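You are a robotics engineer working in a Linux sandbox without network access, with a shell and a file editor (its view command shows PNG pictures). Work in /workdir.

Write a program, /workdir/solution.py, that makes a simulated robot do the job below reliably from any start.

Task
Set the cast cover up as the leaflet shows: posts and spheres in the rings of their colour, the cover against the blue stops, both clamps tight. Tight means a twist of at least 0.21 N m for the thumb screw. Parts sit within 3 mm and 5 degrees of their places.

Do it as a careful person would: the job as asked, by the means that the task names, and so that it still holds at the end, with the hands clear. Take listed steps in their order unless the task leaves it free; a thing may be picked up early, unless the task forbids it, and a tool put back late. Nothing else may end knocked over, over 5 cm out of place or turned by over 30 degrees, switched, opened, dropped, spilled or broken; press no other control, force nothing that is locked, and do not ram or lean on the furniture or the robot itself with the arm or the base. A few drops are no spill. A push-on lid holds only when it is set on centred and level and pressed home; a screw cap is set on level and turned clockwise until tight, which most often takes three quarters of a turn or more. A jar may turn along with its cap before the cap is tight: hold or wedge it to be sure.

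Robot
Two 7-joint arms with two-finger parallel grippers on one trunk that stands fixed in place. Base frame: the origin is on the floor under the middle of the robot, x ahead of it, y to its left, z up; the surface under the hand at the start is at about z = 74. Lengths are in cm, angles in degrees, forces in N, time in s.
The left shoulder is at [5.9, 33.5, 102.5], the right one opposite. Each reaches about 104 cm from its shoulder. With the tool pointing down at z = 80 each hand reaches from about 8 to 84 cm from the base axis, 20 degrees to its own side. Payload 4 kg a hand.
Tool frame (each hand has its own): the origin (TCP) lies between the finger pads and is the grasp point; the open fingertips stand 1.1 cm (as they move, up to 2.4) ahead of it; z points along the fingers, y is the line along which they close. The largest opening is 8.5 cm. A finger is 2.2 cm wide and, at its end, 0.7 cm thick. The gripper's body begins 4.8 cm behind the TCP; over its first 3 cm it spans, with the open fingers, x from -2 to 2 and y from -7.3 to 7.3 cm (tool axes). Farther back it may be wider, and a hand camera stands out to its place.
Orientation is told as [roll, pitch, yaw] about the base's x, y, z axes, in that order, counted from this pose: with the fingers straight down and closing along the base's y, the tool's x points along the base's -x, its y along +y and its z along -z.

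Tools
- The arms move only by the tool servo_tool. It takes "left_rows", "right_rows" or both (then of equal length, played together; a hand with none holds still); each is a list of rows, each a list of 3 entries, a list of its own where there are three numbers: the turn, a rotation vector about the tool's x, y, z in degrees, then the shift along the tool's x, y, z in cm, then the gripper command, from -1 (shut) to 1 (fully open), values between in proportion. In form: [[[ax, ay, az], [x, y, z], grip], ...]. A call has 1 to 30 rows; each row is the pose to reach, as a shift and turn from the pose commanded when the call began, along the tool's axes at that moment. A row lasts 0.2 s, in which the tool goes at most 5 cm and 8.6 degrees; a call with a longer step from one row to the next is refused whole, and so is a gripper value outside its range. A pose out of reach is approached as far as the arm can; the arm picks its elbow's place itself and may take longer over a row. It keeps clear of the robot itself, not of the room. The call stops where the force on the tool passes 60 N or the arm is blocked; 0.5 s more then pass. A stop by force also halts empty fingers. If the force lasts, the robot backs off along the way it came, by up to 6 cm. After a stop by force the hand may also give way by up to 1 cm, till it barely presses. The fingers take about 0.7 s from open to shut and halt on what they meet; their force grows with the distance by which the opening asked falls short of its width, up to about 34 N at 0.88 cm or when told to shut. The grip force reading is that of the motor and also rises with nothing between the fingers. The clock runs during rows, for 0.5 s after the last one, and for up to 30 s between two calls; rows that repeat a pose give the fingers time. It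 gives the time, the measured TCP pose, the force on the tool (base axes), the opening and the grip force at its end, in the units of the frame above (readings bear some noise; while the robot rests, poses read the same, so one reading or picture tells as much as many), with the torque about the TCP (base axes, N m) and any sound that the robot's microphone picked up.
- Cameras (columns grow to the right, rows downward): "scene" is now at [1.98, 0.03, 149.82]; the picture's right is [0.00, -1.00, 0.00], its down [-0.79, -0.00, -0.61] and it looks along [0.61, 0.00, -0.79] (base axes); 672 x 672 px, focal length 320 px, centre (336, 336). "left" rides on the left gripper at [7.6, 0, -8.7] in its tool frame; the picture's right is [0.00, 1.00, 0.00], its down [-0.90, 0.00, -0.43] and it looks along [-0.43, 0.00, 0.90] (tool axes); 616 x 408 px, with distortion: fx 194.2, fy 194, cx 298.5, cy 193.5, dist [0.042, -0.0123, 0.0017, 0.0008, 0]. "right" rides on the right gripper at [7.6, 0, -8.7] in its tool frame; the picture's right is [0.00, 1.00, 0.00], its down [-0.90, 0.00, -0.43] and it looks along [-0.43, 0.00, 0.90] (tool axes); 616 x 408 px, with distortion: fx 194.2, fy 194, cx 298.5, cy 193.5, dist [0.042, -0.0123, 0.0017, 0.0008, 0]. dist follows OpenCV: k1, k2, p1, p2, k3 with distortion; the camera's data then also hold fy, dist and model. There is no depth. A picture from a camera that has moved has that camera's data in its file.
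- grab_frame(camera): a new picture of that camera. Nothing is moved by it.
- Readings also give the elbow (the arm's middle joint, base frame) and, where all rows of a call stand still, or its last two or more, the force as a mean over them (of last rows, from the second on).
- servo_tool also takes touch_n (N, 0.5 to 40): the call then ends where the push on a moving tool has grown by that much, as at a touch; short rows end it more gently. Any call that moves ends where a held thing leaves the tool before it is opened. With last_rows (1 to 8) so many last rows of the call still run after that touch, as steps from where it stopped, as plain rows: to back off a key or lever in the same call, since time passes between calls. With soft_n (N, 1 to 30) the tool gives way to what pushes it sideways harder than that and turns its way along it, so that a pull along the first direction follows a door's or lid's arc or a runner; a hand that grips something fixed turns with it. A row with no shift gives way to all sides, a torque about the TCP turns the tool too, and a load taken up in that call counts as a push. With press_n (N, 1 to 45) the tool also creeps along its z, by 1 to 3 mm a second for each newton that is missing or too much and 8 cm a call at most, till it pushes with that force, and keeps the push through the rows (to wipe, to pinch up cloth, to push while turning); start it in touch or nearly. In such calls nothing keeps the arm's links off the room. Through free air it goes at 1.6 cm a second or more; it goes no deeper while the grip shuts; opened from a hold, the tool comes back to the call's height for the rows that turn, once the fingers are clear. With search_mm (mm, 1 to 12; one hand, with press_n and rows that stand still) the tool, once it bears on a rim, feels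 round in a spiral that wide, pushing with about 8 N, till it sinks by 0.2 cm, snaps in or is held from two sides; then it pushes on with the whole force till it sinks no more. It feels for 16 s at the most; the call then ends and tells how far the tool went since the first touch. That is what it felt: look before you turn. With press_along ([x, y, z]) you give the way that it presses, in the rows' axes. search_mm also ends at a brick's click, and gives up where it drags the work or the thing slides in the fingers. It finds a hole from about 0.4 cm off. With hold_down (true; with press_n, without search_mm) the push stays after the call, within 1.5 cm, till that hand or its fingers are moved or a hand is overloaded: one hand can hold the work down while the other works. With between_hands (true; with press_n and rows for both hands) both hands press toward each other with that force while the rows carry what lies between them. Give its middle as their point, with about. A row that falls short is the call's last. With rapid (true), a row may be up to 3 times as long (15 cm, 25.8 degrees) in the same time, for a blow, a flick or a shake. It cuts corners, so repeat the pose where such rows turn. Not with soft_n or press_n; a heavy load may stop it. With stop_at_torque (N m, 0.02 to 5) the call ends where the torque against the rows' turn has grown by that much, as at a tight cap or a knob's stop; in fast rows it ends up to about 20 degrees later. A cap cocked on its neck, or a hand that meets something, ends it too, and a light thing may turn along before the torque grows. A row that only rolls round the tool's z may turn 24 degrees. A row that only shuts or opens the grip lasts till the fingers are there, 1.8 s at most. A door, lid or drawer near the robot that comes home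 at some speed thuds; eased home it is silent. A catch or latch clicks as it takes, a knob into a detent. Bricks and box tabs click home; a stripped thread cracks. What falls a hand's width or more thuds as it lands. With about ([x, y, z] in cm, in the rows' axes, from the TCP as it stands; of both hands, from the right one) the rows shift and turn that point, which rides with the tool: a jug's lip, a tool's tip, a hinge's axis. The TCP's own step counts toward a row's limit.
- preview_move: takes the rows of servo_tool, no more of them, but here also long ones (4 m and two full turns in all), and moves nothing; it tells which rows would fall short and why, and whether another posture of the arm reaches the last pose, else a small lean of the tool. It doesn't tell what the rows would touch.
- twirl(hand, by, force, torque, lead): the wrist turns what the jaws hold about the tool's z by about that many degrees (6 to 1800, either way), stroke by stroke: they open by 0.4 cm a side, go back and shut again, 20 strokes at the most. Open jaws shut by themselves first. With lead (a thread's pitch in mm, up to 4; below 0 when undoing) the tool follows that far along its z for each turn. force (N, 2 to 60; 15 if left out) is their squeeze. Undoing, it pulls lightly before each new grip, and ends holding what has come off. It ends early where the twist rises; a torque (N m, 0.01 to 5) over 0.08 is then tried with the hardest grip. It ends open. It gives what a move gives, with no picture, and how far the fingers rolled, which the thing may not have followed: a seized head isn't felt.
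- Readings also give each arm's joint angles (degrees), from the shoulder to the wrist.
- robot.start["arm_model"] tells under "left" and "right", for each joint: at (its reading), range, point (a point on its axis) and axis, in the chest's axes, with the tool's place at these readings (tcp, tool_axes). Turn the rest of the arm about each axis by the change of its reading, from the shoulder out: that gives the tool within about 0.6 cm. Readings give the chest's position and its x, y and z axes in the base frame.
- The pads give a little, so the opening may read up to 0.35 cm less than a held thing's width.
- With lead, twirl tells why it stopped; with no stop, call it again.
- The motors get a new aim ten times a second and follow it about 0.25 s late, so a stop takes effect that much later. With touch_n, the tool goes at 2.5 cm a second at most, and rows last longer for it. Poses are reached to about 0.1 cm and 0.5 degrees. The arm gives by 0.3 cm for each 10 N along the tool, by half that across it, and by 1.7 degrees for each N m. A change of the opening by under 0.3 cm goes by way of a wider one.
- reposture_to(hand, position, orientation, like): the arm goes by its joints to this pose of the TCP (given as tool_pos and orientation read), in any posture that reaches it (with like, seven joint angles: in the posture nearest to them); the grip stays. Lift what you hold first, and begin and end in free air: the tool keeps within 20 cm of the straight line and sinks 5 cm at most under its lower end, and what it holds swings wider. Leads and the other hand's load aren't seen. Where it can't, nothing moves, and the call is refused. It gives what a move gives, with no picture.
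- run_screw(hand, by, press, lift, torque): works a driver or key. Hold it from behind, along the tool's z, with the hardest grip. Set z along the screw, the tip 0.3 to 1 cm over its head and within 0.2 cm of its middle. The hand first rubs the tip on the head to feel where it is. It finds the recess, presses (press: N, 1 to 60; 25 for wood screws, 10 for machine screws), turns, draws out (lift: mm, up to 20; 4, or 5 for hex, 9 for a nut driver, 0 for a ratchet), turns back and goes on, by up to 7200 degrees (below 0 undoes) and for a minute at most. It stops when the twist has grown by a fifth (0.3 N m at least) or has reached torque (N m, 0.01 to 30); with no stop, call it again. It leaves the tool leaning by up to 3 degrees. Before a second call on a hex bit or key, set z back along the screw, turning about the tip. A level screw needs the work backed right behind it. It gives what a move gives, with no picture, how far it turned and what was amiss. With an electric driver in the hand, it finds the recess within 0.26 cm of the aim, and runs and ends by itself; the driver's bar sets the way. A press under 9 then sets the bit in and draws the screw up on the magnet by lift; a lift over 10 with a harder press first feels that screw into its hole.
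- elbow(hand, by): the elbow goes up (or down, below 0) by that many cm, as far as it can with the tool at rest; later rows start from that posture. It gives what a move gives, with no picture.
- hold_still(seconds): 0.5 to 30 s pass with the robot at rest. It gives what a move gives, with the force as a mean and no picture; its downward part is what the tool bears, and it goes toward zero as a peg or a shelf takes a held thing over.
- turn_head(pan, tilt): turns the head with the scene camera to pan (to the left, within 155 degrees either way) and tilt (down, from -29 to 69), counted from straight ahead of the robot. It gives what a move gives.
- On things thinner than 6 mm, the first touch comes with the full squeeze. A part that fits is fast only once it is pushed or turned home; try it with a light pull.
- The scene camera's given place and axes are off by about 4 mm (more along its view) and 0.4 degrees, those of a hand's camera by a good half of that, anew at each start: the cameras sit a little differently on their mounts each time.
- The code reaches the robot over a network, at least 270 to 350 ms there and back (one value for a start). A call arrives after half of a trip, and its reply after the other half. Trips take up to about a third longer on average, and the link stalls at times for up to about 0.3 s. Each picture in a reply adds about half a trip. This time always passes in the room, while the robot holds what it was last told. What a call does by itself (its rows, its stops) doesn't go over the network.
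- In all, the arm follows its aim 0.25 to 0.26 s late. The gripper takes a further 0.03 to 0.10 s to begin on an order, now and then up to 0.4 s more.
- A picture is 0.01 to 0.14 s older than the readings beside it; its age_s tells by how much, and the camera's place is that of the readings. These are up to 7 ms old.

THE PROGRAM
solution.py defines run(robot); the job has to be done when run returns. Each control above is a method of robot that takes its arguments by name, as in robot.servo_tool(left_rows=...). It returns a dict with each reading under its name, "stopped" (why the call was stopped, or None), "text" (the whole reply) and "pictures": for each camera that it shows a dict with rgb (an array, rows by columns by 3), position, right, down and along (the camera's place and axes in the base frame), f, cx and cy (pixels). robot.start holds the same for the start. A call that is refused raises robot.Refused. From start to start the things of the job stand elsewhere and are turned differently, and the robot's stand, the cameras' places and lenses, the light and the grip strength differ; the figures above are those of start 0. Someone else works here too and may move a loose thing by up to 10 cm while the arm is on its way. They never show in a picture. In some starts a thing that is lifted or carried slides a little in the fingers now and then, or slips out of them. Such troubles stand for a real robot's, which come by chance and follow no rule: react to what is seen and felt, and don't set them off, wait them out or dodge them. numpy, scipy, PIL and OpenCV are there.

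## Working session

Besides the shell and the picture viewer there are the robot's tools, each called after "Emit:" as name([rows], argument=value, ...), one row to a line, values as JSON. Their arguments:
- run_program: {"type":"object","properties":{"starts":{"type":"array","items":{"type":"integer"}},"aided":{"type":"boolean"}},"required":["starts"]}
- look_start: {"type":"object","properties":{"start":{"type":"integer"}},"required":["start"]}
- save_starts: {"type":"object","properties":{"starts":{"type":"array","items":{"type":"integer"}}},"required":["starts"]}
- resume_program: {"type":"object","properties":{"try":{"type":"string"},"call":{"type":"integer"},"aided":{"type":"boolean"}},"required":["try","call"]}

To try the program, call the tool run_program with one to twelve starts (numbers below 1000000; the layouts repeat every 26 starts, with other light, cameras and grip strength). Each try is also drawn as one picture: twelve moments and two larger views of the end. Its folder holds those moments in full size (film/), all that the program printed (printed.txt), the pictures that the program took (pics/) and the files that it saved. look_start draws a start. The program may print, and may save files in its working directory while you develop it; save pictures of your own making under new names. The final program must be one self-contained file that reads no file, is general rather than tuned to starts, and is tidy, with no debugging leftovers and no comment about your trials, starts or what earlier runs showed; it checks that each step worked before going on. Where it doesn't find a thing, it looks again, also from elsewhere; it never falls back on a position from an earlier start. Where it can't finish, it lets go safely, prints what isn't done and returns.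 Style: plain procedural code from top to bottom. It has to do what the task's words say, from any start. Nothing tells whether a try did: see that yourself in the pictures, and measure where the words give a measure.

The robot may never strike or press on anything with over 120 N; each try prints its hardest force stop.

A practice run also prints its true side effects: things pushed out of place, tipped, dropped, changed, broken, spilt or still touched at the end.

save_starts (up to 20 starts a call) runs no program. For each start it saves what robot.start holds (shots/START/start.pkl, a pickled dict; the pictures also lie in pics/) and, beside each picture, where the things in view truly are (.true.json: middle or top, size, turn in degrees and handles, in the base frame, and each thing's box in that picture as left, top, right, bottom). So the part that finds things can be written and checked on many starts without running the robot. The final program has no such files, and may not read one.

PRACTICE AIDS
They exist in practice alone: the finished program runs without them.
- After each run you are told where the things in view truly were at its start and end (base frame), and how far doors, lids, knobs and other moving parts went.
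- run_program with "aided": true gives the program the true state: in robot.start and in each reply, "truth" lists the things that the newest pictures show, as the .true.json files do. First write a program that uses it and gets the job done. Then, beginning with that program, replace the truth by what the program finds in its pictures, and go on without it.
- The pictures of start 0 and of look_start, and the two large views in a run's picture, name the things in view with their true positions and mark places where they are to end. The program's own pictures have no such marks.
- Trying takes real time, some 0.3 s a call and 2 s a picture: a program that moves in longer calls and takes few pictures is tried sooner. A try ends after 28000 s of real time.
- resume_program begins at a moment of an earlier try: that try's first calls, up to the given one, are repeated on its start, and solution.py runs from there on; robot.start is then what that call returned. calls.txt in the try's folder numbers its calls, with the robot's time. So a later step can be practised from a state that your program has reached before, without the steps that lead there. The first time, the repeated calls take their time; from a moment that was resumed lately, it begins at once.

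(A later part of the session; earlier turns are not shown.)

```bash
cd /workdir; grep -v '     \. ' runs/013_start6/log.txt | cut -c1-170 | sed -n '25,400p' | grep -v 'kept  ERR\|pick ok\|push_in ok\|kept placed\|grip 2'; echo; awk '$1>=57 && $1<=68' runs/013_start0/log.txt | cut -c1-330; echo;  awk '$1>=336 && $1<=343' runs/013_start0/log.txt | cut -c1-330; echo; awk '$1>=424 && $1<=436' runs/013_start0/log.txt | cut -c1-330; echo; awk '$1>=488 && $1<=503' runs/013_start0/log.txt | cut -c1-330; echo; awk '$1>=585 && $1<=595' runs/013_start0/log.txt | cut -c1-330; echo; awk '$1>=839 && $1<=857' runs/013_start0/log.txt | cut -c1-330
```

```text
 31   47.1   found button [-16.98  19.12  -0.75] t0 m0.61 s0.32
 31   47.1   found button [ 2.65 40.49 -0.75] t0 m0.69 s0.33
 31   47.1 FIND 271s missing {}
 31   47.1 PLAN standoff [ 9.   45.71 -0.3 ] t0 left to [4. 4. 0.]  cost 0.2 lean 0 0 gap 0.90 0.6s
 48  112.0   FEEL
 53  118.0 PLAN standoff [-11.47  41.89  -0.3 ] t0 left to [-4.  4.  0.]  cost 0.2 lean 0 0 gap 0.90 0.4s
 63  137.2   pick FAILED lean 0 gap 0.90
 63  137.2 SEARCH
 63  137.2   unwind right
 65  142.5   unwind left
 94  177.1   revise cover [17.03 30.48 -1.6 ] t0 moved [ 0.02 -0.01  0.  ]  ERR [ 0.07 -0.02  0.06] true tilt 0 10.7s
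 94  177.1   revise sphere [  0.61 -36.8    0.45] t2 moved [ 0.01 -0.   -0.01]  ERR [0.05 0.03 0.06] true tilt 1 10.7s
 94  177.1   found standoff [-5.52 41.57 -0.61] t90 m0.88 s0.53
 94  177.1 FIND 2s missing {}
 94  177.1 PLAN standoff [ 7.62 20.38 -0.3 ] t0 left to [-4.  4.  0.]  cost 0.2 lean 0 0 gap 0.90 1.1s
 98  196.7   revise cover [17.06 30.76 -1.6 ] t0 moved [0.03 0.28 0.  ]  ERR [0.1  0.26 0.06] true tilt 0 0.4s
116  227.5 PLAN standoff [-5.52 41.57 -0.61] t90 left to [-7.54 43.4  -0.6 ]  cost 3.8 lean 0 0 gap 0.90 2.4s
128  255.4   lay_down ok off [0.12 0.24 0.01]
131  257.8   revise standoff [-7.23 43.7  -0.6 ] t90 moved [0.31 0.3  0.  ]  ERR [ 0. -0.  0.] true tilt 90 0.1s
131  257.8 PLAN standoff [-7.23 43.7  -0.6 ] t90 left to [-0. -4.  0.]  cost 3.4 lean -30 60 gap 0.90 0.4s
155  299.2 PLAN button [ 2.65 40.49 -0.75] t0 left to [4.  4.  2.5]  cost 0.9 lean 0 0 gap 0.90 0.8s
160  309.8   revise button [ 2.75 40.41 -0.75] t0 moved [ 0.1  -0.08  0.  ]  ERR [0.19 0.01 0.05] true tilt 0 0.6s
176  337.2 PLAN button [-16.98  19.12  -0.75] t0 left to [-4.   4.   2.5]  cost 1.3 lean 0 0 gap 0.90 0.6s
180  344.9   revise button [-16.88  19.05  -0.75] t0 moved [ 0.1  -0.07  0.  ]  ERR [ 0.16 -0.05  0.05] true tilt 0 0.4s
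197  373.7 PLAN button [-14.03  12.85  -0.8 ] t90 right to [ -1.54 -45.3   -0.8 ]  cost 6.0 lean 0 0 gap 0.90 2.1s
213  410.6   lay_down ok off [-0.07 -0.13 -0.02]
216  413.0 PLAN button [ -1.54 -45.3   -0.8 ] t90 right to [-0.  -4.   2.5]  cost 5.7 lean 50 -40 gap 0.90 0.3s
221  421.1   revise button [ -1.6  -45.47  -0.8 ] t90 moved [-0.07 -0.17  0.  ]  ERR [ 0.04 -0.07  0.  ] true tilt 90 0.5s
240  456.1 PLAN post [-0.78 28.5   0.4 ] t0 left to [-4.  8.  0.]  cost 0.0 lean 0 0 gap 0.90 0.9s
262  495.7 PLAN post [-1.76 37.27 -0.3 ] t0 left to [8. 4. 0.]  cost 0.1 lean -10 -10 gap 0.90 0.4s
282  527.8 PLAN post [ 3.05 24.9  -0.61] t90 left to [ 6.84 44.38 -0.6 ]  cost 4.0 lean -10 -10 gap 0.90 1.3s
286  537.0   revise cover [17.02 30.49 -1.6 ] t0 moved [-0.05 -0.27  0.  ]  ERR [ 0.05 -0.01  0.06] true tilt 0 1.0s
295  558.1   lay_down ok off [-0.08 -0.12  0.01]
298  560.6 PLAN post [ 6.84 44.38 -0.6 ] t90 left to [ 8. -4.  0.]  cost 3.2 lean 30 -60 gap 0.90 0.4s
309  582.6   unwind left
324  612.8 PLAN cover [17.02 30.49 -1.6 ] t0 left to [0.8  0.2  3.75]  cost 0.2 lean 10 10 gap 0.90 0.1s
348  655.0   slide_to_stops ok off [ 0.08 -0.1   0.07]
352  657.6 PLAN pillar [-16.19 -16.43  -0.3 ] t0 right to [ -0.01 -12.     0.  ]  cost 0.0 lean 0 0 gap 0.90 0.4s
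377  700.3 PLAN pillar [  2.71 -20.2   -0.3 ] t0 right to [ 0.01 12.    0.  ]  cost 0.3 lean 20 20 gap 0.90 0.7s
381  705.7   revise screw [  2.03 -18.34  -0.24] t82 kept   0.4s
396  735.6   FEEL
401  746.7 PLAN strap [ 25.56 -28.08  -1.59] t0 right to [ 0.01 12.    4.4 ]  cost 3.3 lean 20 20 gap 0.90 0.2s
405  753.2   revise strap [ 25.56 -28.08  -1.59] t0 kept   0.2s
422  780.4 PLAN strap [17.15 -5.67 -1.59] t0 left to [ -0.01 -12.     4.4 ]  cost 4.9 lean 30 30 gap 0.90 0.1s
445  821.6 PLAN screw [ 17.31 -12.62  -0.24] t82 right to [  2.88 -45.    -0.23]  cost 3.0 lean -24 -19 gap 0.90 4.0s
451  836.2   revise screw [ 17.31 -12.62  -0.24] t82 kept   0.2s
459  855.6   lay_down ok off [-0.02 -0.06  0.01]
462  858.0   revise screw [  2.96 -44.39  -0.23] t81 moved [ 0.08  0.55 -0.01]   0.1s
462  858.0 PLAN screw [  2.96 -44.39  -0.23] t81 right to [-0.  -8.   5.6]  cost 2.9 lean -41 40 gap 0.50 0.3s
462  858.0   unwind right
466  871.6   unwind right
470  887.4   revise screw [  2.96 -44.39  -0.23] t81 kept   0.2s
487  920.7   push_screw_in ok off [-0.05 -0.02  0.54]
491  923.2   revise screw [-0.04 -7.95  6.27] t1 moved [-0.03  0.04  0.12] placed  0.2s
491  923.2 PLAN screw [  2.03 -18.34  -0.24] t82 right to [  4.46 -47.08  -0.23] SPARE cost 4.1 lean 2 2 gap 0.90 1.7s
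495  931.5   revise screw [  2.03 -18.34  -0.24] t82 kept   0.2s
504  950.5   lay_down ok off [-0.02 -0.04 -0.02]
507  953.1   revise screw [  4.46 -47.08  -0.23] t82 kept   0.1s
507  953.1 PLAN screw [  4.46 -47.08  -0.23] t82 right to [0.  8.  5.6]  cost 1.1 lean -42 40 gap 0.90 0.1s
512  962.6   revise screw [  4.45 -47.28  -0.23] t82 moved [-0.01 -0.19  0.  ]   0.3s
512  962.6   revise sphere [  0.57 -36.85   0.45] t1 moved [-0.05  0.03 -0.  ]  ERR [0.   0.06 0.06] true tilt 1 0.3s
530 1002.4   push_screw_in ok off [-0.05  0.01  0.53]
534 1004.8   revise screw [-0.04  8.03  6.28] t1 moved [-0.04  0.02  0.15] placed  0.2s
534 1004.8 TIGHTEN screw [-0.04 -7.95  6.27] t1
543 1206.0   twirled {'by': 1800, 'lead': 1.25, 'torque': 0.3} ('right', 'the twist at the wrist rose to the torque asked for')
546 1208.7   revise screw [-0.11 -8.04  5.43] t1 moved [-0.09 -0.03 -0.47] placed  0.8s
546 1208.7   tight True screw [-0.11 -8.04  5.43] t1
546 1208.7 TIGHTEN screw [-0.04  8.03  6.28] t1
557 1415.2   twirled {'by': 1800, 'lead': 1.25, 'torque': 0.3} ('left', 'the twist at the wrist rose to the torque asked for')
560 1418.4   revise screw [-0.06  8.    5.55] t1 moved [-0.06  0.   -0.35] placed  0.5s
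560 1418.4   tight True screw [-0.06  8.    5.55] t1
560 1418.4 PLAN sphere [  0.57 -36.85   0.45] t1 right to [  7.99 -12.     0.  ]  cost 0.1 lean 9 10 gap 0.90 0.5s
565 1425.9   revise sphere [  0.55 -36.8    0.36] t1 moved [-0.01 -0.02 -0.09]  ERR [-0.    0.04 -0.03] true tilt 1 0.4s
584 1457.7 PLAN sphere [-15.37 -25.49  -0.3 ] t0 right to [ -8.01 -12.     0.  ]  cost 0.0 lean 0 0 gap 0.90 1.2s
606 1492.8 PLAN sphere [ -5.55 -17.32  -0.3 ] t0 right to [-7.99 12.    0.  ]  cost 0.1 lean 10 10 gap 0.90 0.9s
628 1530.4 PLAN sphere [  3.41 -30.11  -0.62] t62 right to [ 8.01 12.    0.  ]  cost 3.3 lean 26 60 gap 0.90 0.3s
632 1537.1   revise sphere [  3.42 -30.11  -0.55] t62 moved [0.02 0.01 0.06]  ERR [ 0.14 -0.03  0.08] true tilt 63 0.2s
649 1565.7 SEARCH
649 1565.7   unwind right
651 1572.0   unwind left
680 1605.2   revise screw [-0.04 -8.02  5.56] t1 moved [0.07 0.01 0.14] placed  7.1s
680 1605.2 FIND 0s missing {}
682 1619.8   final cover [0.8  0.2  3.75] t0 True 
682 1619.8   final strap [ 0.01 12.    4.4 ] t0 True 
682 1619.8   final strap [ -0.01 -12.     4.4 ] t0 True 
682 1619.8   final screw [-0.04 -8.02  5.56] t1 True True
682 1619.8   final screw [-0.06  8.    5.55] t1 True True
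682 1619.8 END real 2310 s None

 57  132.7   revise strap [ 2.62 -7.02  0.01] t0 kept   0.3s
 58  136.6     . servo l 11 {'touch_n': 12} [ 0.58 -4.61  6.64] w3.81 F [0 0 0] Tz0.00 J [ 33  56 -20  61  18  66   1]  
 59  137.8     . servo l 2  [ 0.83 -4.59  6.67] w3.81 F [0 1 0] Tz-0.02 J [ 33  56 -20  61  18  66   2]  
 60  140.3     . servo l 8 {'touch_n': 6} [ 0.7  -4.59  2.75] w3.81 F [-1  1  0] Tz-0.01 J [ 33  59 -21  63  20  61   0]  
 61  141.7     . servo l 1  [ 0.68 -4.6   2.73] w1.98 F [-1  1  1] Tz-0.02 J [ 33  59 -21  63  20  61   0]  
 62  143.8     . servo l 6 {'touch_n': 22} [ 0.82 -4.59  5.2 ] w1.98 F [ 0 -1 -1] Tz0.01 J [ 32  58 -21  61  20  64   1]  
 62  143.8   pick ok lean 0 gap 0.90
 63  145.0     . servo l 1  [ 0.73 -4.45  8.63] w1.98 F [0 0 0] Tz-0.02 J [ 32  55 -21  60  19  68   1]  
 64  146.2     . servo l 12  [ 1.34 -2.22  8.61] w0.00 F [2 3 0] Tz-0.01 J [ 31  54 -21  63  18  66   1] stopped in row 2 (left hand): the held thing left the tool; the commanded pose is now the measured one stopped in row 2 (left hand): the held thing left the tool; the commanded pose is now the measured one
 64  146.2   unwind left
 65  148.0     . servo l 4  [ 1.07 -2.32 23.89] w0.00 F [ 0  0 -1] Tz0.01 J [ 32  47 -22  47  16  88   4]  
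 66  152.7     . repos l 0  [-12.03  33.99  26.32] w0.00 F [0 0 0] Tz0.01 J [-34  10 -45 103   8  70  76]  
 67  155.9     . servo r 6  [ -8.24 -42.13  23.13] w8.52 F [1 0 0] Tz0.01 J [-41  18 -29  98   9  66  55]  
 68  159.2     . servo l 12  [11.02 47.06 11.19] w0.00 F [ 0  0 -1] Tz0.00 J [-18  46 -14  72  12  63   2]  
 68  159.2 SEARCH
 68  159.2   unwind left

336  725.0   revise button [-18.81  20.81  -0.35] t180 moved [-0.01 -0.24  0.  ]  ERR [-0.04 -0.22  0.1 ] true tilt 180 0.4s
337  727.3     . servo l 1  [-20.95  15.43   9.13] w3.42 F [0 1 1] Tz-0.01 J [ 64  34   3 112  25  57  32]  
338  730.3     . servo l 11 {'touch_n': 12} [-19.94  17.77   4.88] w3.42 F [0 1 0] Tz0.04 J [ 62  38   5 116  28  48  30]  
339  731.5     . servo l 2  [-19.95  17.79   4.74] w3.42 F [ 0 -1 -1] Tz-0.01 J [ 62  38   5 116  28  48  30]  
340  734.2     . servo l 9 {'touch_n': 6} [-19.26  19.81   1.38] w3.42 F [ 0  0 -1] Tz0.00 J [ 61  42   7 119  31  41  28]  
341  735.8     . servo l 1  [-19.41  19.7    1.61] w0.59 F [-3  1  6] Tz0.02 J [ 61  42   7 120  31  41  28]  
342  737.6     . servo l 1  [-19.41  19.71   1.62] w3.39 F [0 0 0] Tz0.02 J [ 61  42   7 120  31  41  27]  
343  738.9     . servo l 2  [-21.01  15.65   8.95] w3.39 F [ 0 -1  0] Tz0.03 J [ 63  34   3 113  26  57  31]  
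343  738.9   pick FAILED lean -30 gap 0.90
343  738.9 SEARCH
343  738.9   unwind left

424  889.5   revise screw [ 18.58 -30.8   -0.19] t88 moved [-0.12 -0.11 -0.02]   10.2s
424  889.5   revise button [  5.5  -31.95  -0.19] t106 GONE   10.2s
424  889.5   revise sphere [  5.74 -43.51  -0.8 ] t84 moved [ 0.06 -0.05  0.  ]  ERR [-0.08  0.02  0.07] true tilt 83 10.2s
424  889.5   found button [-18.86  21.45  -0.35] t180 m0.48 s0.23
424  889.5 FIND 6s missing {}
424  889.5 PLAN button [-18.86  21.45  -0.35] t180 left to [18.02  4.24 -0.8 ]  cost 11.0 lean -30 60 gap 0.90 6.4s
425  915.5     . servo l 4  [-13.66  14.23   9.1 ] w3.43 F [0 0 1] Tz0.00 J [ 25  45  -4  86  -9  77 -18]  
427  917.4     . servo l 2  [-13.63  21.06   8.97] w3.43 F [ 0 -1  1] Tz0.00 J [ 19  42  -2  92  -6  74 -12]  
428  917.4   revise button [-18.86  21.45  -0.35] t180 kept  ERR [-0.08 -0.08  0.1 ] true tilt 180 0.4s
429  921.4     . servo l 10 {'touch_n': 12} [-15.51  20.95   4.64] w3.43 F [0 0 0] Tz-0.02 J [ 19  45  -2  97  -6  67 -12]  
430  922.7     . servo l 2  [-15.58  21.08   4.79] w3.43 F [0 0 1] Tz0.02 J [ 19  46  -2  97  -7  67 -12]  
431  923.9     . servo l 2  [-15.66  21.16   4.78] w3.43 F [ 0 -1  1] Tz0.02 J [ 19  45  -3  98  -6  66 -11]  
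432  926.5     . servo l 9 {'touch_n': 6} [-17.81  21.35   1.2 ] w3.43 F [1 0 0] Tz0.01 J [ 19  48  -3 102  -7  59 -11]  
433  927.9     . servo l 1  [-17.8   21.37   1.21] w1.57 F [1 0 0] Tz0.00 J [ 20  48  -3 102  -7  59 -12]  
434  930.0     . servo l 6 {'touch_n': 22} [-17.59  21.39   3.65] w1.57 F [0 0 0] Tz0.00 J [ 20  45  -3 102  -7  62 -12]  
434  930.0   pick ok lean -30 gap 0.90
435  931.4     . servo l 2  [-17.67  21.41   8.66] w1.57 F [ 0  0 -1] Tz0.01 J [ 19  39  -3 100  -7  69 -13]  
436  935.4     . servo l 16  [17.73  6.02 10.4 ] w0.02 F [ 0  0 -1] Tz-0.02 J [-15  75 -50  59 -15  53  98]  heard: thud
436  935.4 SEARCH
436  935.4   unwind left

488 1034.2   revise button [18.21 -4.94 -0.8 ] t90 moved [0.21 0.22 0.  ]  ERR [-0.    0.12  0.05] true tilt 90 0.2s
488 1034.2 PLAN button [18.21 -4.94 -0.8 ] t90 left to [-0.  -4.   2.5]  cost 5.9 lean 60 -30 gap 0.90 0.5s
489 1039.2     . servo l 13  [11.66  5.19  7.74] w3.42 F [0 0 0] Tz0.02 J [-20  77 -56  73  -8  43  98]  
490 1040.2     . servo l 1  [11.64  5.51  6.27] w3.42 F [0 0 0] Tz-0.04 J [-20  79 -56  72  -8  43  99]  
492 1042.2     . servo l 2  [18.53  4.71  5.28] w3.42 F [0 0 0] Tz0.01 J [-12  84 -54  50  -7  56  98]  
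493 1042.2   revise button [18.21 -4.94 -0.8 ] t90 kept  ERR [-0.    0.12  0.05] true tilt 90 0.8s
494 1046.4     . servo l 10 {'touch_n': 12} [18.54  1.19  2.77] w3.42 F [ 0 -1  0] Tz-0.01 J [ -9  86 -54  49  -7  52  98]  
495 1047.6     . servo l 2  [18.55  0.79  3.04] w3.42 F [-1  0  0] Tz0.01 J [ -8  86 -54  49  -7  52  97]  
496 1048.8     . servo l 2  [18.42  0.76  2.9 ] w3.42 F [-1  0  0] Tz0.00 J [ -8  86 -54  48  -7  53  98]  
497 1051.5     . servo l 9 {'touch_n': 6} [18.3  -2.89  0.86] w3.42 F [ 0  0 -1] Tz0.00 J [ -4  89 -54  45  -7  51  98]  
498 1052.9     . servo l 1  [18.3  -2.86  0.87] w1.60 F [1 0 0] Tz0.02 J [ -4  89 -54  45  -7  51  98]  
499 1055.0     . servo l 6 {'touch_n': 22} [18.32 -2.81  3.4 ] w1.60 F [0 0 0] Tz0.01 J [ -4  86 -54  47  -8  52  96]  
499 1055.0   pick ok lean 60 gap 0.90
499 1055.0   GO FAILED right [ -7.98 -42.    23.35] [ 43.1 136.7] [ 49.  70. -40.]
500 1056.7     . servo l 2  [18.22 -2.72  8.2 ] w1.60 F [ 0 -1 -1] Tz-0.02 J [ -5  81 -54  49  -8  53  92]  
501 1060.6     . servo l 15  [-1.42 -4.54 11.46] w1.60 F [ 0 -1 -1] Tz0.04 J [58 44  2 83 37 50 85]  
502 1067.0     . servo r 22  [  6.65 -20.17   9.52] w3.33 F [0 0 0] Tz0.00 J [-36  70 -51  69  -3  72  87]  
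503 1068.4     . servo r 3  [  5.11 -21.51   9.44] w3.33 F [0 0 0] Tz0.02 J [-40  74 -57  69   2  74 108]  

585 1197.3     . servo l 9  [15.45 21.63 11.54] w5.84 F [ 0 -1  0] Tz0.01 J [ 25  54  27  56 -23  75 -24]  
587 1199.3     . servo l 2  [12.7  27.53 11.86] w5.84 F [ 0 -1  0] Tz0.02 J [ 22  48  27  68 -22  68 -17]  
588 1199.3   revise cover [13.57 27.85 -1.6 ] t0 kept  ERR [-0.05 -0.09  0.11] true tilt 0 0.3s
589 1203.3     . servo l 11 {'touch_n': 12} [12.71 27.94  6.76] w5.84 F [ 1 -1  1] Tz-0.02 J [ 22  52  26  71 -23  62 -16]  
590 1204.5     . servo l 2  [12.77 27.74  6.8 ] w5.84 F [ 0  0 -1] Tz0.00 J [ 22  52  26  71 -23  62 -16]  
591 1207.0     . servo l 8 {'touch_n': 6} [12.77 27.68  2.82] w5.84 F [-1 -1 -1] Tz-0.03 J [ 22  55  26  72 -25  58 -14]  
592 1208.9     . servo l 1  [12.75 27.65  2.88] w4.18 F [-1  0  0] Tz-0.04 J [ 22  55  26  72 -25  58 -15]  
593 1211.1     . servo l 6 {'touch_n': 22} [12.74 27.8   5.41] w3.20 F [1 0 0] Tz-0.02 J [ 22  53  26  72 -24  61 -15]  
594 1212.8     . servo l 1  [12.71 27.77  5.32] w5.90 F [0 0 0] Tz-0.03 J [ 22  53  26  72 -24  61 -15]  
595 1214.0     . servo l 2  [12.83 27.75 14.55] w5.83 F [ 0  0 -1] Tz0.02 J [ 22  47  28  65 -21  72 -18]  
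595 1214.0   pick FAILED lean 0 gap 0.90
595 1214.0 SEARCH
595 1214.0   unwind left

839 2006.2   revise screw [ 0.   -7.97  5.51] t0 moved [ 0.    0.02 -0.39] placed  0.2s
839 2006.2   tight True screw [ 0.   -7.97  5.51] t0
839 2006.2 PLAN sphere [  5.74 -43.51  -0.8 ] t84 right to [  8. -12.   0.]  cost 2.6 lean 27 -60 gap 0.90 0.1s
840 2012.3     . servo r 18  [ -2.55 -34.16   9.67] w4.40 F [0 1 0] Tz0.01 J [ 25  25  28 130  37   4 -35]  
841 2012.3   unwind right
842 2015.8     . servo r 4  [ -2.41 -34.    24.3 ] w4.40 F [ 0  0 -1] Tz0.01 J [ 14   6  12 116  23  37 -16]  
843 2021.4     . repos r 0  [-11.97 -25.94  26.33] w4.40 F [0 0 0] Tz-0.02 J [-33  10 -44 104   8  69  77]  
844 2025.9     . servo r 15  [ -2.16 -40.77   9.75] w4.40 F [ 0 -1 -1] Tz-0.01 J [ -1  24   9 128  69   7 -55]  
845 2025.9   revise sphere [  5.74 -43.51  -0.8 ] t84 kept  ERR [-0.08  0.02  0.07] true tilt 83 0.2s
846 2029.9     . servo r 11 {'touch_n': 12} [ -0.24 -41.91   5.1 ] w4.40 F [ 0 -1  0] Tz0.03 J [ 18  38  38 128  65 -14 -56]  
847 2031.1     . servo r 2  [ -0.26 -41.89   5.21] w4.40 F [0 0 0] Tz0.01 J [ 18  37  38 128  66 -13 -56]  
848 2034.5     . servo r 9 {'touch_n': 6} [  1.21 -42.75   1.73] w4.40 F [0 1 1] Tz0.00 J [ 17  45  40 125  60 -18 -53]  
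849 2036.0     . servo r 1  [  1.22 -42.76   1.73] w2.48 F [0 0 0] Tz-0.03 J [ 17  45  40 125  60 -18 -53]  
850 2038.1     . servo r 6 {'touch_n': 22} [  1.22 -42.75   4.19] w2.48 F [-2  1 -2] Tz0.00 J [ 14  39  35 124  69 -12 -59]  
850 2038.1   pick ok lean 27 gap 0.90
851 2040.2     . servo r 2  [  1.28 -42.78   9.21] w2.48 F [ 0  0 -1] Tz0.00 J [-14  28  -5 121  68  12 -52]  
852 2043.4     . servo r 17  [  5.2  -25.92  11.79] w0.00 F [0 0 0] Tz0.00 J [-46  48 -51  99   6  37 -48] stopped in row 12 (right hand): the held thing left the tool; the commanded pose is now the measured one stopped in row 12 (right hand): the held thing left the tool; the commanded pose is now the measured one
852 2043.4   unwind right
853 2045.2     . servo r 4  [  1.79 -26.2   26.76] w0.00 F [0 0 0] Tz0.01 J [-56  33 -61  94  -2  56 -49]  
854 2052.5     . repos r 0  [-12.03 -25.98  26.35] w0.00 F [0 0 0] Tz0.02 J [-36  10 -47 104   8  69  76]  
855 2056.7     . servo l 11  [-8.03 41.88 23.37] w3.77 F [1 0 0] Tz0.02 J [ 11  14  24 102  -6  65  59]  
856 2061.9     . servo r 22  [  6.3  -15.04  15.92] w0.00 F [0 0 1] Tz0.03 J [-23  49 -19  86 -45  66 -40]  
857 2063.2     . servo r 2  [  7.84 -14.07  14.42] w0.00 F [0 0 0] Tz0.01 J [-22  54 -18  84 -49  68 -51]  
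857 2063.2 SEARCH
857 2063.2   unwind right
```

```bash
cd /workdir; ls; wc -l src/*; cat mk.sh; ls runs | tail -20
```

```text
PL.pkl
__pycache__
alls.pkl
cal.py
dev.py
dv.py
e2.py
e3.py
e4.py
e5.py
e6.py
e7.py
e8.py
e9.py
ed.py
k1.py
lib0.py
m1.py
m2.py
mk.sh
mont.py
old
p.py
pf.py
pics
r1.py
r2.py
rec.py
runs
sheet.py
shots
solution.py
src
start0
t1.py
t10.py
t11.py
t12.py
t13.py
t14.py
t15.py
t16.py
t17.py
t2.py
t3.py
t4.py
t5.py
t6.py
t7.py
t8.py
t9.py
v
   87 src/a_base.py
  170 src/b_models.py
  107 src/c1_views.py
  218 src/c2_render.py
  298 src/c3_find.py
  103 src/d_motion.py
  221 src/e_plan.py
  130 src/f_choose.py
  181 src/g_travel.py
  332 src/h_handle.py
   94 src/x_debug.py
 1941 total
#!/bin/bash
cd /workdir
if [ "$1" = final ]; then cat src/[a-w]*.py > solution.py; else cat src/[a-x]*.py > solution.py; fi
python -m py_compile solution.py && wc -l solution.py
010_start3
010_start8
011_start0
011_start1
011_start11
011_start16
011_start18
011_start2
011_start22
011_start24
011_start3
011_start5
011_start6
011_start8
012_start16
012_start3
013_start0
013_start1
013_start6
013_start8
```

```bash
cd /workdir; cat src/a_base.py src/b_models.py
```

```text
"""Sets the cast cover up on the fixture plate, step by step as the leaflet shows.

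Both hand cameras survey the table and are calibrated on the plate's rings. Every thing is a set
of convex pieces whose outline is fitted to the pictures. Grasps are searched against a height map
of those pieces, a held part is measured by both cameras, and each part is looked at once it is set.
Lengths are in cm and angles in degrees; a pose is a 4 x 4 matrix.
"""
from functools import cache
from itertools import product

import cv2
import numpy as np
from numpy.linalg import inv, norm
from scipy.ndimage import gaussian_filter
from scipy.optimize import least_squares
from scipy.spatial import ConvexHull, cKDTree
from scipy.spatial.transform import Rotation

HANDS = ('left', 'right')
SIDE = {'left': 1, 'right': -1}
OTHER = {'left': 'right', 'right': 'left'}
X, Y, Z = np.eye(3)
PITCH = 4.0
PLATE_THICKNESS = 1.6
RINGS = {'white': [(2, 3), (2, -3), (-2, 3), (-2, -3)], 'blue': [(-1, 2), (2, 1), (2, -1)],
         'gold': [(-1, 1), (1, 1), (0, -1)], 'red': [(0, 3), (0, -3)]}
CAMERA_IN_TOOL = np.array([7.6, 0, -8.7])
UPPER_ARM, FOREARM, WRIST = 42.1, 31.4, 31.0
FULL_OPENING = 8.5
TIGHTENING_TORQUE = 0.3  # N m, with a margin over the 0.21 that count as tight

S = {}  # what is known during a run: the robot, its last readings, the things and the pictures


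# ---------------------------------------------------------------- poses

def unit(v):
    return v / (norm(v, axis=-1, keepdims=True) + 1e-12)


def beyond(value, low, high):
    return np.maximum(np.maximum(low - value, value - high), 0)


def angle_of(cosine):
    return np.degrees(np.arccos(np.clip(cosine, -1, 1)))


def shift(*p):
    pose = np.eye(4)
    pose[:3, 3] = np.ravel(p)
    return pose


def turn(rotation_vector):
    pose = np.eye(4)
    pose[:3, :3] = cv2.Rodrigues(np.radians(np.asarray(rotation_vector, float)))[0]
    return pose


def pose_from(position, axes):
    pose = shift(position)
    pose[:3, :3] = Rotation.from_matrix(np.transpose(axes)).as_matrix()
    return pose


def turn_of(pose):
    return Rotation.from_matrix(pose[..., :3, :3]).as_rotvec(degrees=True)


def angle_between(poses, pose):
    return angle_of(((poses[..., :3, :3] * pose[:3, :3]).sum((-1, -2)) - 1) / 2)


def swing(a, b):
    """The smallest rotation vector that takes the direction a to b."""
    axis = np.cross(a, b)
    return unit(axis if norm(axis) > 1e-9 else np.cross(a, X + 0.3 * Y)) * np.degrees(np.arctan2(norm(axis), a @ b))


def apply(pose, points):
    return np.asarray(points, float) @ pose[:3, :3].T + pose[:3, 3]


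def pointing_down(yaw, lean=0):
    """A tool orientation; a positive lean points the fingers toward the camera's side."""
    return turn(Z * yaw) @ turn(Y * (180 + lean))


# ---------------------------------------------------------------- the things, as convex pieces

# Log brightness against the table, red against blue, green against both: their means and spreads.
COLOURS = {
    'table': ((-0.03, 0.149, -0.011), (0.16, 0.012, 0.005)),
    'plate': ((-0.82, -0.042, 0.022), (0.2, 0.018, 0.008)),
    'white': ((0.24, 0.008, 0.003), (0.14, 0.014, 0.005)),
    'cast': ((-0.1, -0.02, 0.011), (0.16, 0.014, 0.006)),
    'steel': ((-0.05, -0.008, 0.012), (0.28, 0.025, 0.008)),
    'black': ((-1.2, -0.015, 0.015), (0.38, 0.03, 0.01)),
    'gold': ((-0.45, 0.56, -0.095), (0.3, 0.1, 0.025)),
    'blue': ((-0.62, -0.42, 0.095), (0.25, 0.09, 0.022)),
    'red': ((-0.7, 0.51, 0.32), (0.32, 0.08, 0.055)),
    'hole': ((-0.9, 0.02, 0.003), (0.45, 0.035, 0.01)),
    'void': ((-1.5, 0.3, 0.1), (0.45, 0.25, 0.15)),
    'shade': ((-0.45, 0.062, 0.0), (0.33, 0.03, 0.006)),
    'mirror': ((-0.5, 0.02, 0.006), (0.35, 0.035, 0.009)),
    'mirrored table': ((-0.37, 0.108, -0.005), (0.18, 0.018, 0.006)),
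    'print': ((-0.3, 0.0, 0.01), (0.6, 0.1, 0.04)),
    'room': ((-0.3, 0.0, 0.01), (0.6, 0.1, 0.04)),
    'robot': ((0, 0, 0), (1, 1, 1)),
}
MATERIAL = {name: i for i, name in enumerate(COLOURS)}
COLOUR_MEANS, COLOUR_SPREADS = np.array(list(COLOURS.values()), np.float32).transpose(1, 0, 2)
COLOUR_PEAKS = -np.log(COLOUR_SPREADS).sum(1)
SHINY = MATERIAL['steel'], MATERIAL['mirror']
TABLE_TINT = np.float32([1.12, 1.0, 0.82])


def piece(points, material):
    points = np.array(points, float)
    planes = np.unique(ConvexHull(points).equations.round(5), axis=0)
    return {'points': points, 'planes': planes, 'material': MATERIAL[material]}


def box(xs, ys, zs, material):
    return piece([(x, y, z) for x in xs for y in ys for z in zs], material)


def rod(radius, zs, material, x=0, y=0, chamfer=0.0):
    profile = [(radius, zs[0]), (radius, zs[1] - chamfer)] + [(radius - chamfer, zs[1])] * (chamfer > 0)
    return piece([(x + r * np.cos(a), y + r * np.sin(a), z) for a in np.radians(np.arange(0, 360, 18)) for r, z in profile], material)


def directions(count):
    """Unit vectors spread evenly over all directions."""
    z, angles = np.linspace(-1, 1, count), 2.39996 * np.arange(count)
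    return np.c_[np.sqrt(1 - z * z) * np.cos(angles), np.sqrt(1 - z * z) * np.sin(angles), z]


def block(xs, ys, height):
    return [box(xs, ys, (0, height - 0.05), 'shade'), box(xs, ys, (height - 0.05, height), 'white')]


def rack(half_depth, height, holes):
    return [*block((-half_depth, half_depth), (-7.8, 7.8), height),
            *[rod(0.55, (z - 0.1, z + 0.01), 'hole', x, y) for x, y, z in holes]]


HOLES = {
    'plate': [(i * PITCH, j * PITCH, 0) for i in range(-2, 3) for j in range(-3, 4)],
    'post rack': [(x, y, 2.0) for x in (-5.2, 0, 5.2) for y in (-5.2, 0, 5.2)],
    'sphere rack': [(x, y, 2.0) for x in (-2.6, 2.6) for y in (-5.2, 0, 5.2)],
    'strap rest': [(x, -6.0, 3.4) for x in (-2.8, 2.8)],
}
SCREW_REACH = 4.0  # from a strap's heel hole to its screw hole
SCREW_LENGTH = 6.55

# A round part has its axis along z and its origin at the shoulder on which it sits.
MODELS = {
    'standoff': [rod(1.0, (0, 2.5), 'gold', chamfer=0.1), rod(0.5, (-1.3, 0), 'gold'), rod(0.33, (2.4, 2.51), 'void')],
    'button': [rod(0.8, (0, 0.95), 'mirror'), rod(0.8, (0.95, 1.25), 'steel', chamfer=0.25), rod(0.8, (-0.01, 0.02), 'steel'),
               rod(0.3, (-0.85, 0), 'mirror')],
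    'post': [rod(1.0, (0, 4.95), 'blue', chamfer=0.25), rod(0.5, (-1.3, 0), 'blue')],
    'pillar': [rod(1.0, (0, 4.4), 'red'), rod(0.5, (-1.3, 0), 'red'), rod(0.3, (4.4, 5.2), 'red')],
    'sphere': [piece(1.265 * directions(70) + 4.05 * Z, 'white'), rod(0.8, (0, 1.1), 'mirror', chamfer=0.15),
               rod(0.35, (1.1, 2.9), 'mirror'), rod(0.5, (-1.3, 0), 'mirror')],
    'screw': [rod(1.5, (0.75, 2.15), 'black'), rod(1.4, (2.1, 2.16), 'plate'), rod(0.75, (0, 0.75), 'black'),
              rod(0.39, (-4.75, 0), 'mirror'), rod(0.3, (-SCREW_LENGTH, -4.75), 'mirror')],
    'strap': [box((-1, 7.1), (-1, 1), (0, 1.2), 'red'), box((7.1, 8.4), (-1, 1), (0, 1.2), 'black'),
              *[rod(radius, zs, 'void', x) for radius, x in ((0.36, 0), (0.48, SCREW_REACH)) for zs in ((-0.01, 0.05), (1.15, 1.21))]],
    'cover': [box((-6.2, 6.2), (-6.8, 6.8), (0, 0.55), 'cast'), rod(2.0, (0.55, 3.5), 'cast', -0.8, -0.2),
              rod(1.15, (0.55, 1.7), 'cast', 4.1, -2.45), rod(1.2, (3.4, 3.51), 'hole', -0.8, -0.2),
              *[rod(0.33, (0.45, 0.56), 'hole', x, y) for x in (-5, 5) for y in (-5.6, 5.6)],
              *[piece([(x, y + d, z) for x, y, z in ((-0.8, -0.2, 0.55), (-0.8, -0.2, 2.4), (*end, 0.55)) for d in (-0.15, 0.15)], 'cast')
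                for end in ((5, 1.8), (-5.4, 1.5), (-5, -3.1))]],
    'post rack': rack(7.8, 2.0, HOLES['post rack']),
    'sphere rack': rack(5.5, 2.0, HOLES['sphere rack']),
    'strap rest': [*rack(5.5, 0.7, HOLES['strap rest']), *block((-5.5, 5.5), (-7.8, -4.2), 3.4),
                   *block((-5, 5), (-1.6, -0.6), 1.6), *block((-5, 5), (5.55, 6.55), 1.6)],
    'leaflet': [piece([(x + d, y, z) for x, z in ((0, 0), (11.2, 28)) for d in (0, 0.3) for y in (-21, 21)], 'white'),
                piece([(x + d, y, z) for x, z in ((0.1, 0.4), (11, 27.5)) for d in (-0.1, 0) for y in (-20.5, 20.5)], 'room'),
                piece([(x, y, z) for x, z in ((0.5, 0), (11.5, 27.5), (16, 0)) for y in (-21, 21)], 'room')],
    'plate': [box((-10.4, 10.4), (-14.4, 14.4), (-PLATE_THICKNESS, 0), 'plate'),
              *[box((-1.1, 1.1), (s * 14.4, s * 16.6), (-1.6, -1.2), 'plate') for s in (-1, 1)],
              *[rod(0.5, (-1.2, -0.9), 'steel', 0, s * 15.5) for s in (-1, 1)],
              *[rod(1.4, (-0.1, 0.01), 'print', i * PITCH, j * PITCH) for holes in RINGS.values() for i, j in holes],
              *[rod(0.9, (-0.1, 0.01), 'print', 0, s * 2 * PITCH) for s in (-1, 1)],
              box((-10.1, -9), (-13, 13), (-0.1, 0.01), 'print'), box((-9, 9), (13.2, 14.1), (-0.1, 0.01), 'print')],
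}
LYING_TILT = {'sphere': 83.5, 'screw': 81.5}  # the other round parts lie level
COUNTS = {'standoff': 3, 'button': 3, 'post': 3, 'cover': 1, 'pillar': 2, 'strap': 2, 'screw': 2, 'sphere': 4}
ROUND = ('standoff', 'button', 'post', 'pillar', 'screw', 'sphere')
FIXTURES = ('leaflet', 'post rack', 'sphere rack', 'strap rest')


def in_rings(colour, height=0.0):
    return [shift(i * PITCH, j * PITCH, height) for i, j in RINGS[colour]]


# The leaflet's steps in their order, with the places of the parts in the plate's frame.
PLACES = {
    'standoff': in_rings('gold'),
    'button': in_rings('gold', 2.5),
    'post': in_rings('blue'),
    'cover': [shift(0.8, 0.2, 3.75)],
    'pillar': in_rings('red'),
    'strap': [place @ turn(Z * yaw) for place, yaw in zip(in_rings('red', 4.4), (-90, 90))],
    'screw': [shift(0, side * 2 * PITCH, 5.6) for side in (1, -1)],
    'sphere': in_rings('white'),
}


def fingertip(opening):
    """How far the fingertips stand ahead of the TCP."""
    return np.sqrt(5.7 ** 2 - (opening / 2 - 0.55) ** 2) - 3.3


def hand_pieces(opening):
    """The gripper and wrist in the tool frame: first the four pieces of the pads, then the rest."""
    w, t = opening / 2, fingertip(opening)
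    links = [piece([(x, s * y, z) for x in (-1.95, 1.95)
                    for y, z in ((w + 0.3, t - 5), (w + 3.3, t - 5), (6.4 + w / 4, -6.5), (6.4 + w / 4, -9.5), (0, -9.5))], 'robot')
             for s in (-1, 1)]
    return [*[box((-1.1, 1.1), (s * w, s * (w + 0.75)), (t - 3.8, t), 'robot') for s in (-1, 1)],
            *[box((-1.1, 1.1), (s * w, s * (w + 1.35)), (t - 3.8, t - 0.75), 'robot') for s in (-1, 1)],
            *[box((-1.4, 1.4), (s * w, s * (w + 3.3)), (t - 5.3, t - 3.8), 'robot') for s in (-1, 1)], *links,
            box((-2.2, 2.2), (-3.8, 3.8), (-10, -4.8), 'robot'), rod(3.9, (-14, -8.5), 'robot'), rod(4.7, (-36, -14), 'robot'),
            box((-5.5, 0), (-1.5, 1.5), (-11.8, -8.1), 'robot'), box((0, 8.3), (-4.5, 4.5), (-17, -14), 'robot'),
            box((3, 10), (-1.4, 1.4), (-11.3, -8.2), 'robot')]


def solids(kind):
    return [part for part in MODELS[kind] if part['material'] not in (MATERIAL['void'], MATERIAL['hole'])]


def corners(thing):
    return apply(thing['pose'], np.vstack([p['points'] for p in MODELS[thing['kind']]]))


def centre(thing):
    return corners(thing).mean(0)


def cast(part, pose, origin, rays, shine=False):
    """How far along each ray from the origin the convex piece is entered; infinite where it is missed.

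    With shine, also tells which rays the piece mirrors upward.
    """
    normals = part['planes'][:, :3] @ pose[:3, :3].T
    room = normals @ (pose[:3, 3] - origin) - part['planes'][:, 3] + 1e-9
    nearness = normals / room[:, None] @ rays.reshape(-1, 3).T
    enter, leave = nearness[room < 0].min(0, initial=1), nearness[room >= 0].max(0, initial=0)
    distance = np.where(enter > leave, 1 / np.maximum(enter, 1e-12), np.inf).reshape(rays.shape[:-1])
    if not shine:
        return distance
    faces = normals[np.where(room[:, None] < 0, nearness, np.inf).argmin(0)].reshape(rays.shape)
    return distance, rays[..., 2] > 2 * (rays * faces).sum(-1) * faces[..., 2] - 0.1
```

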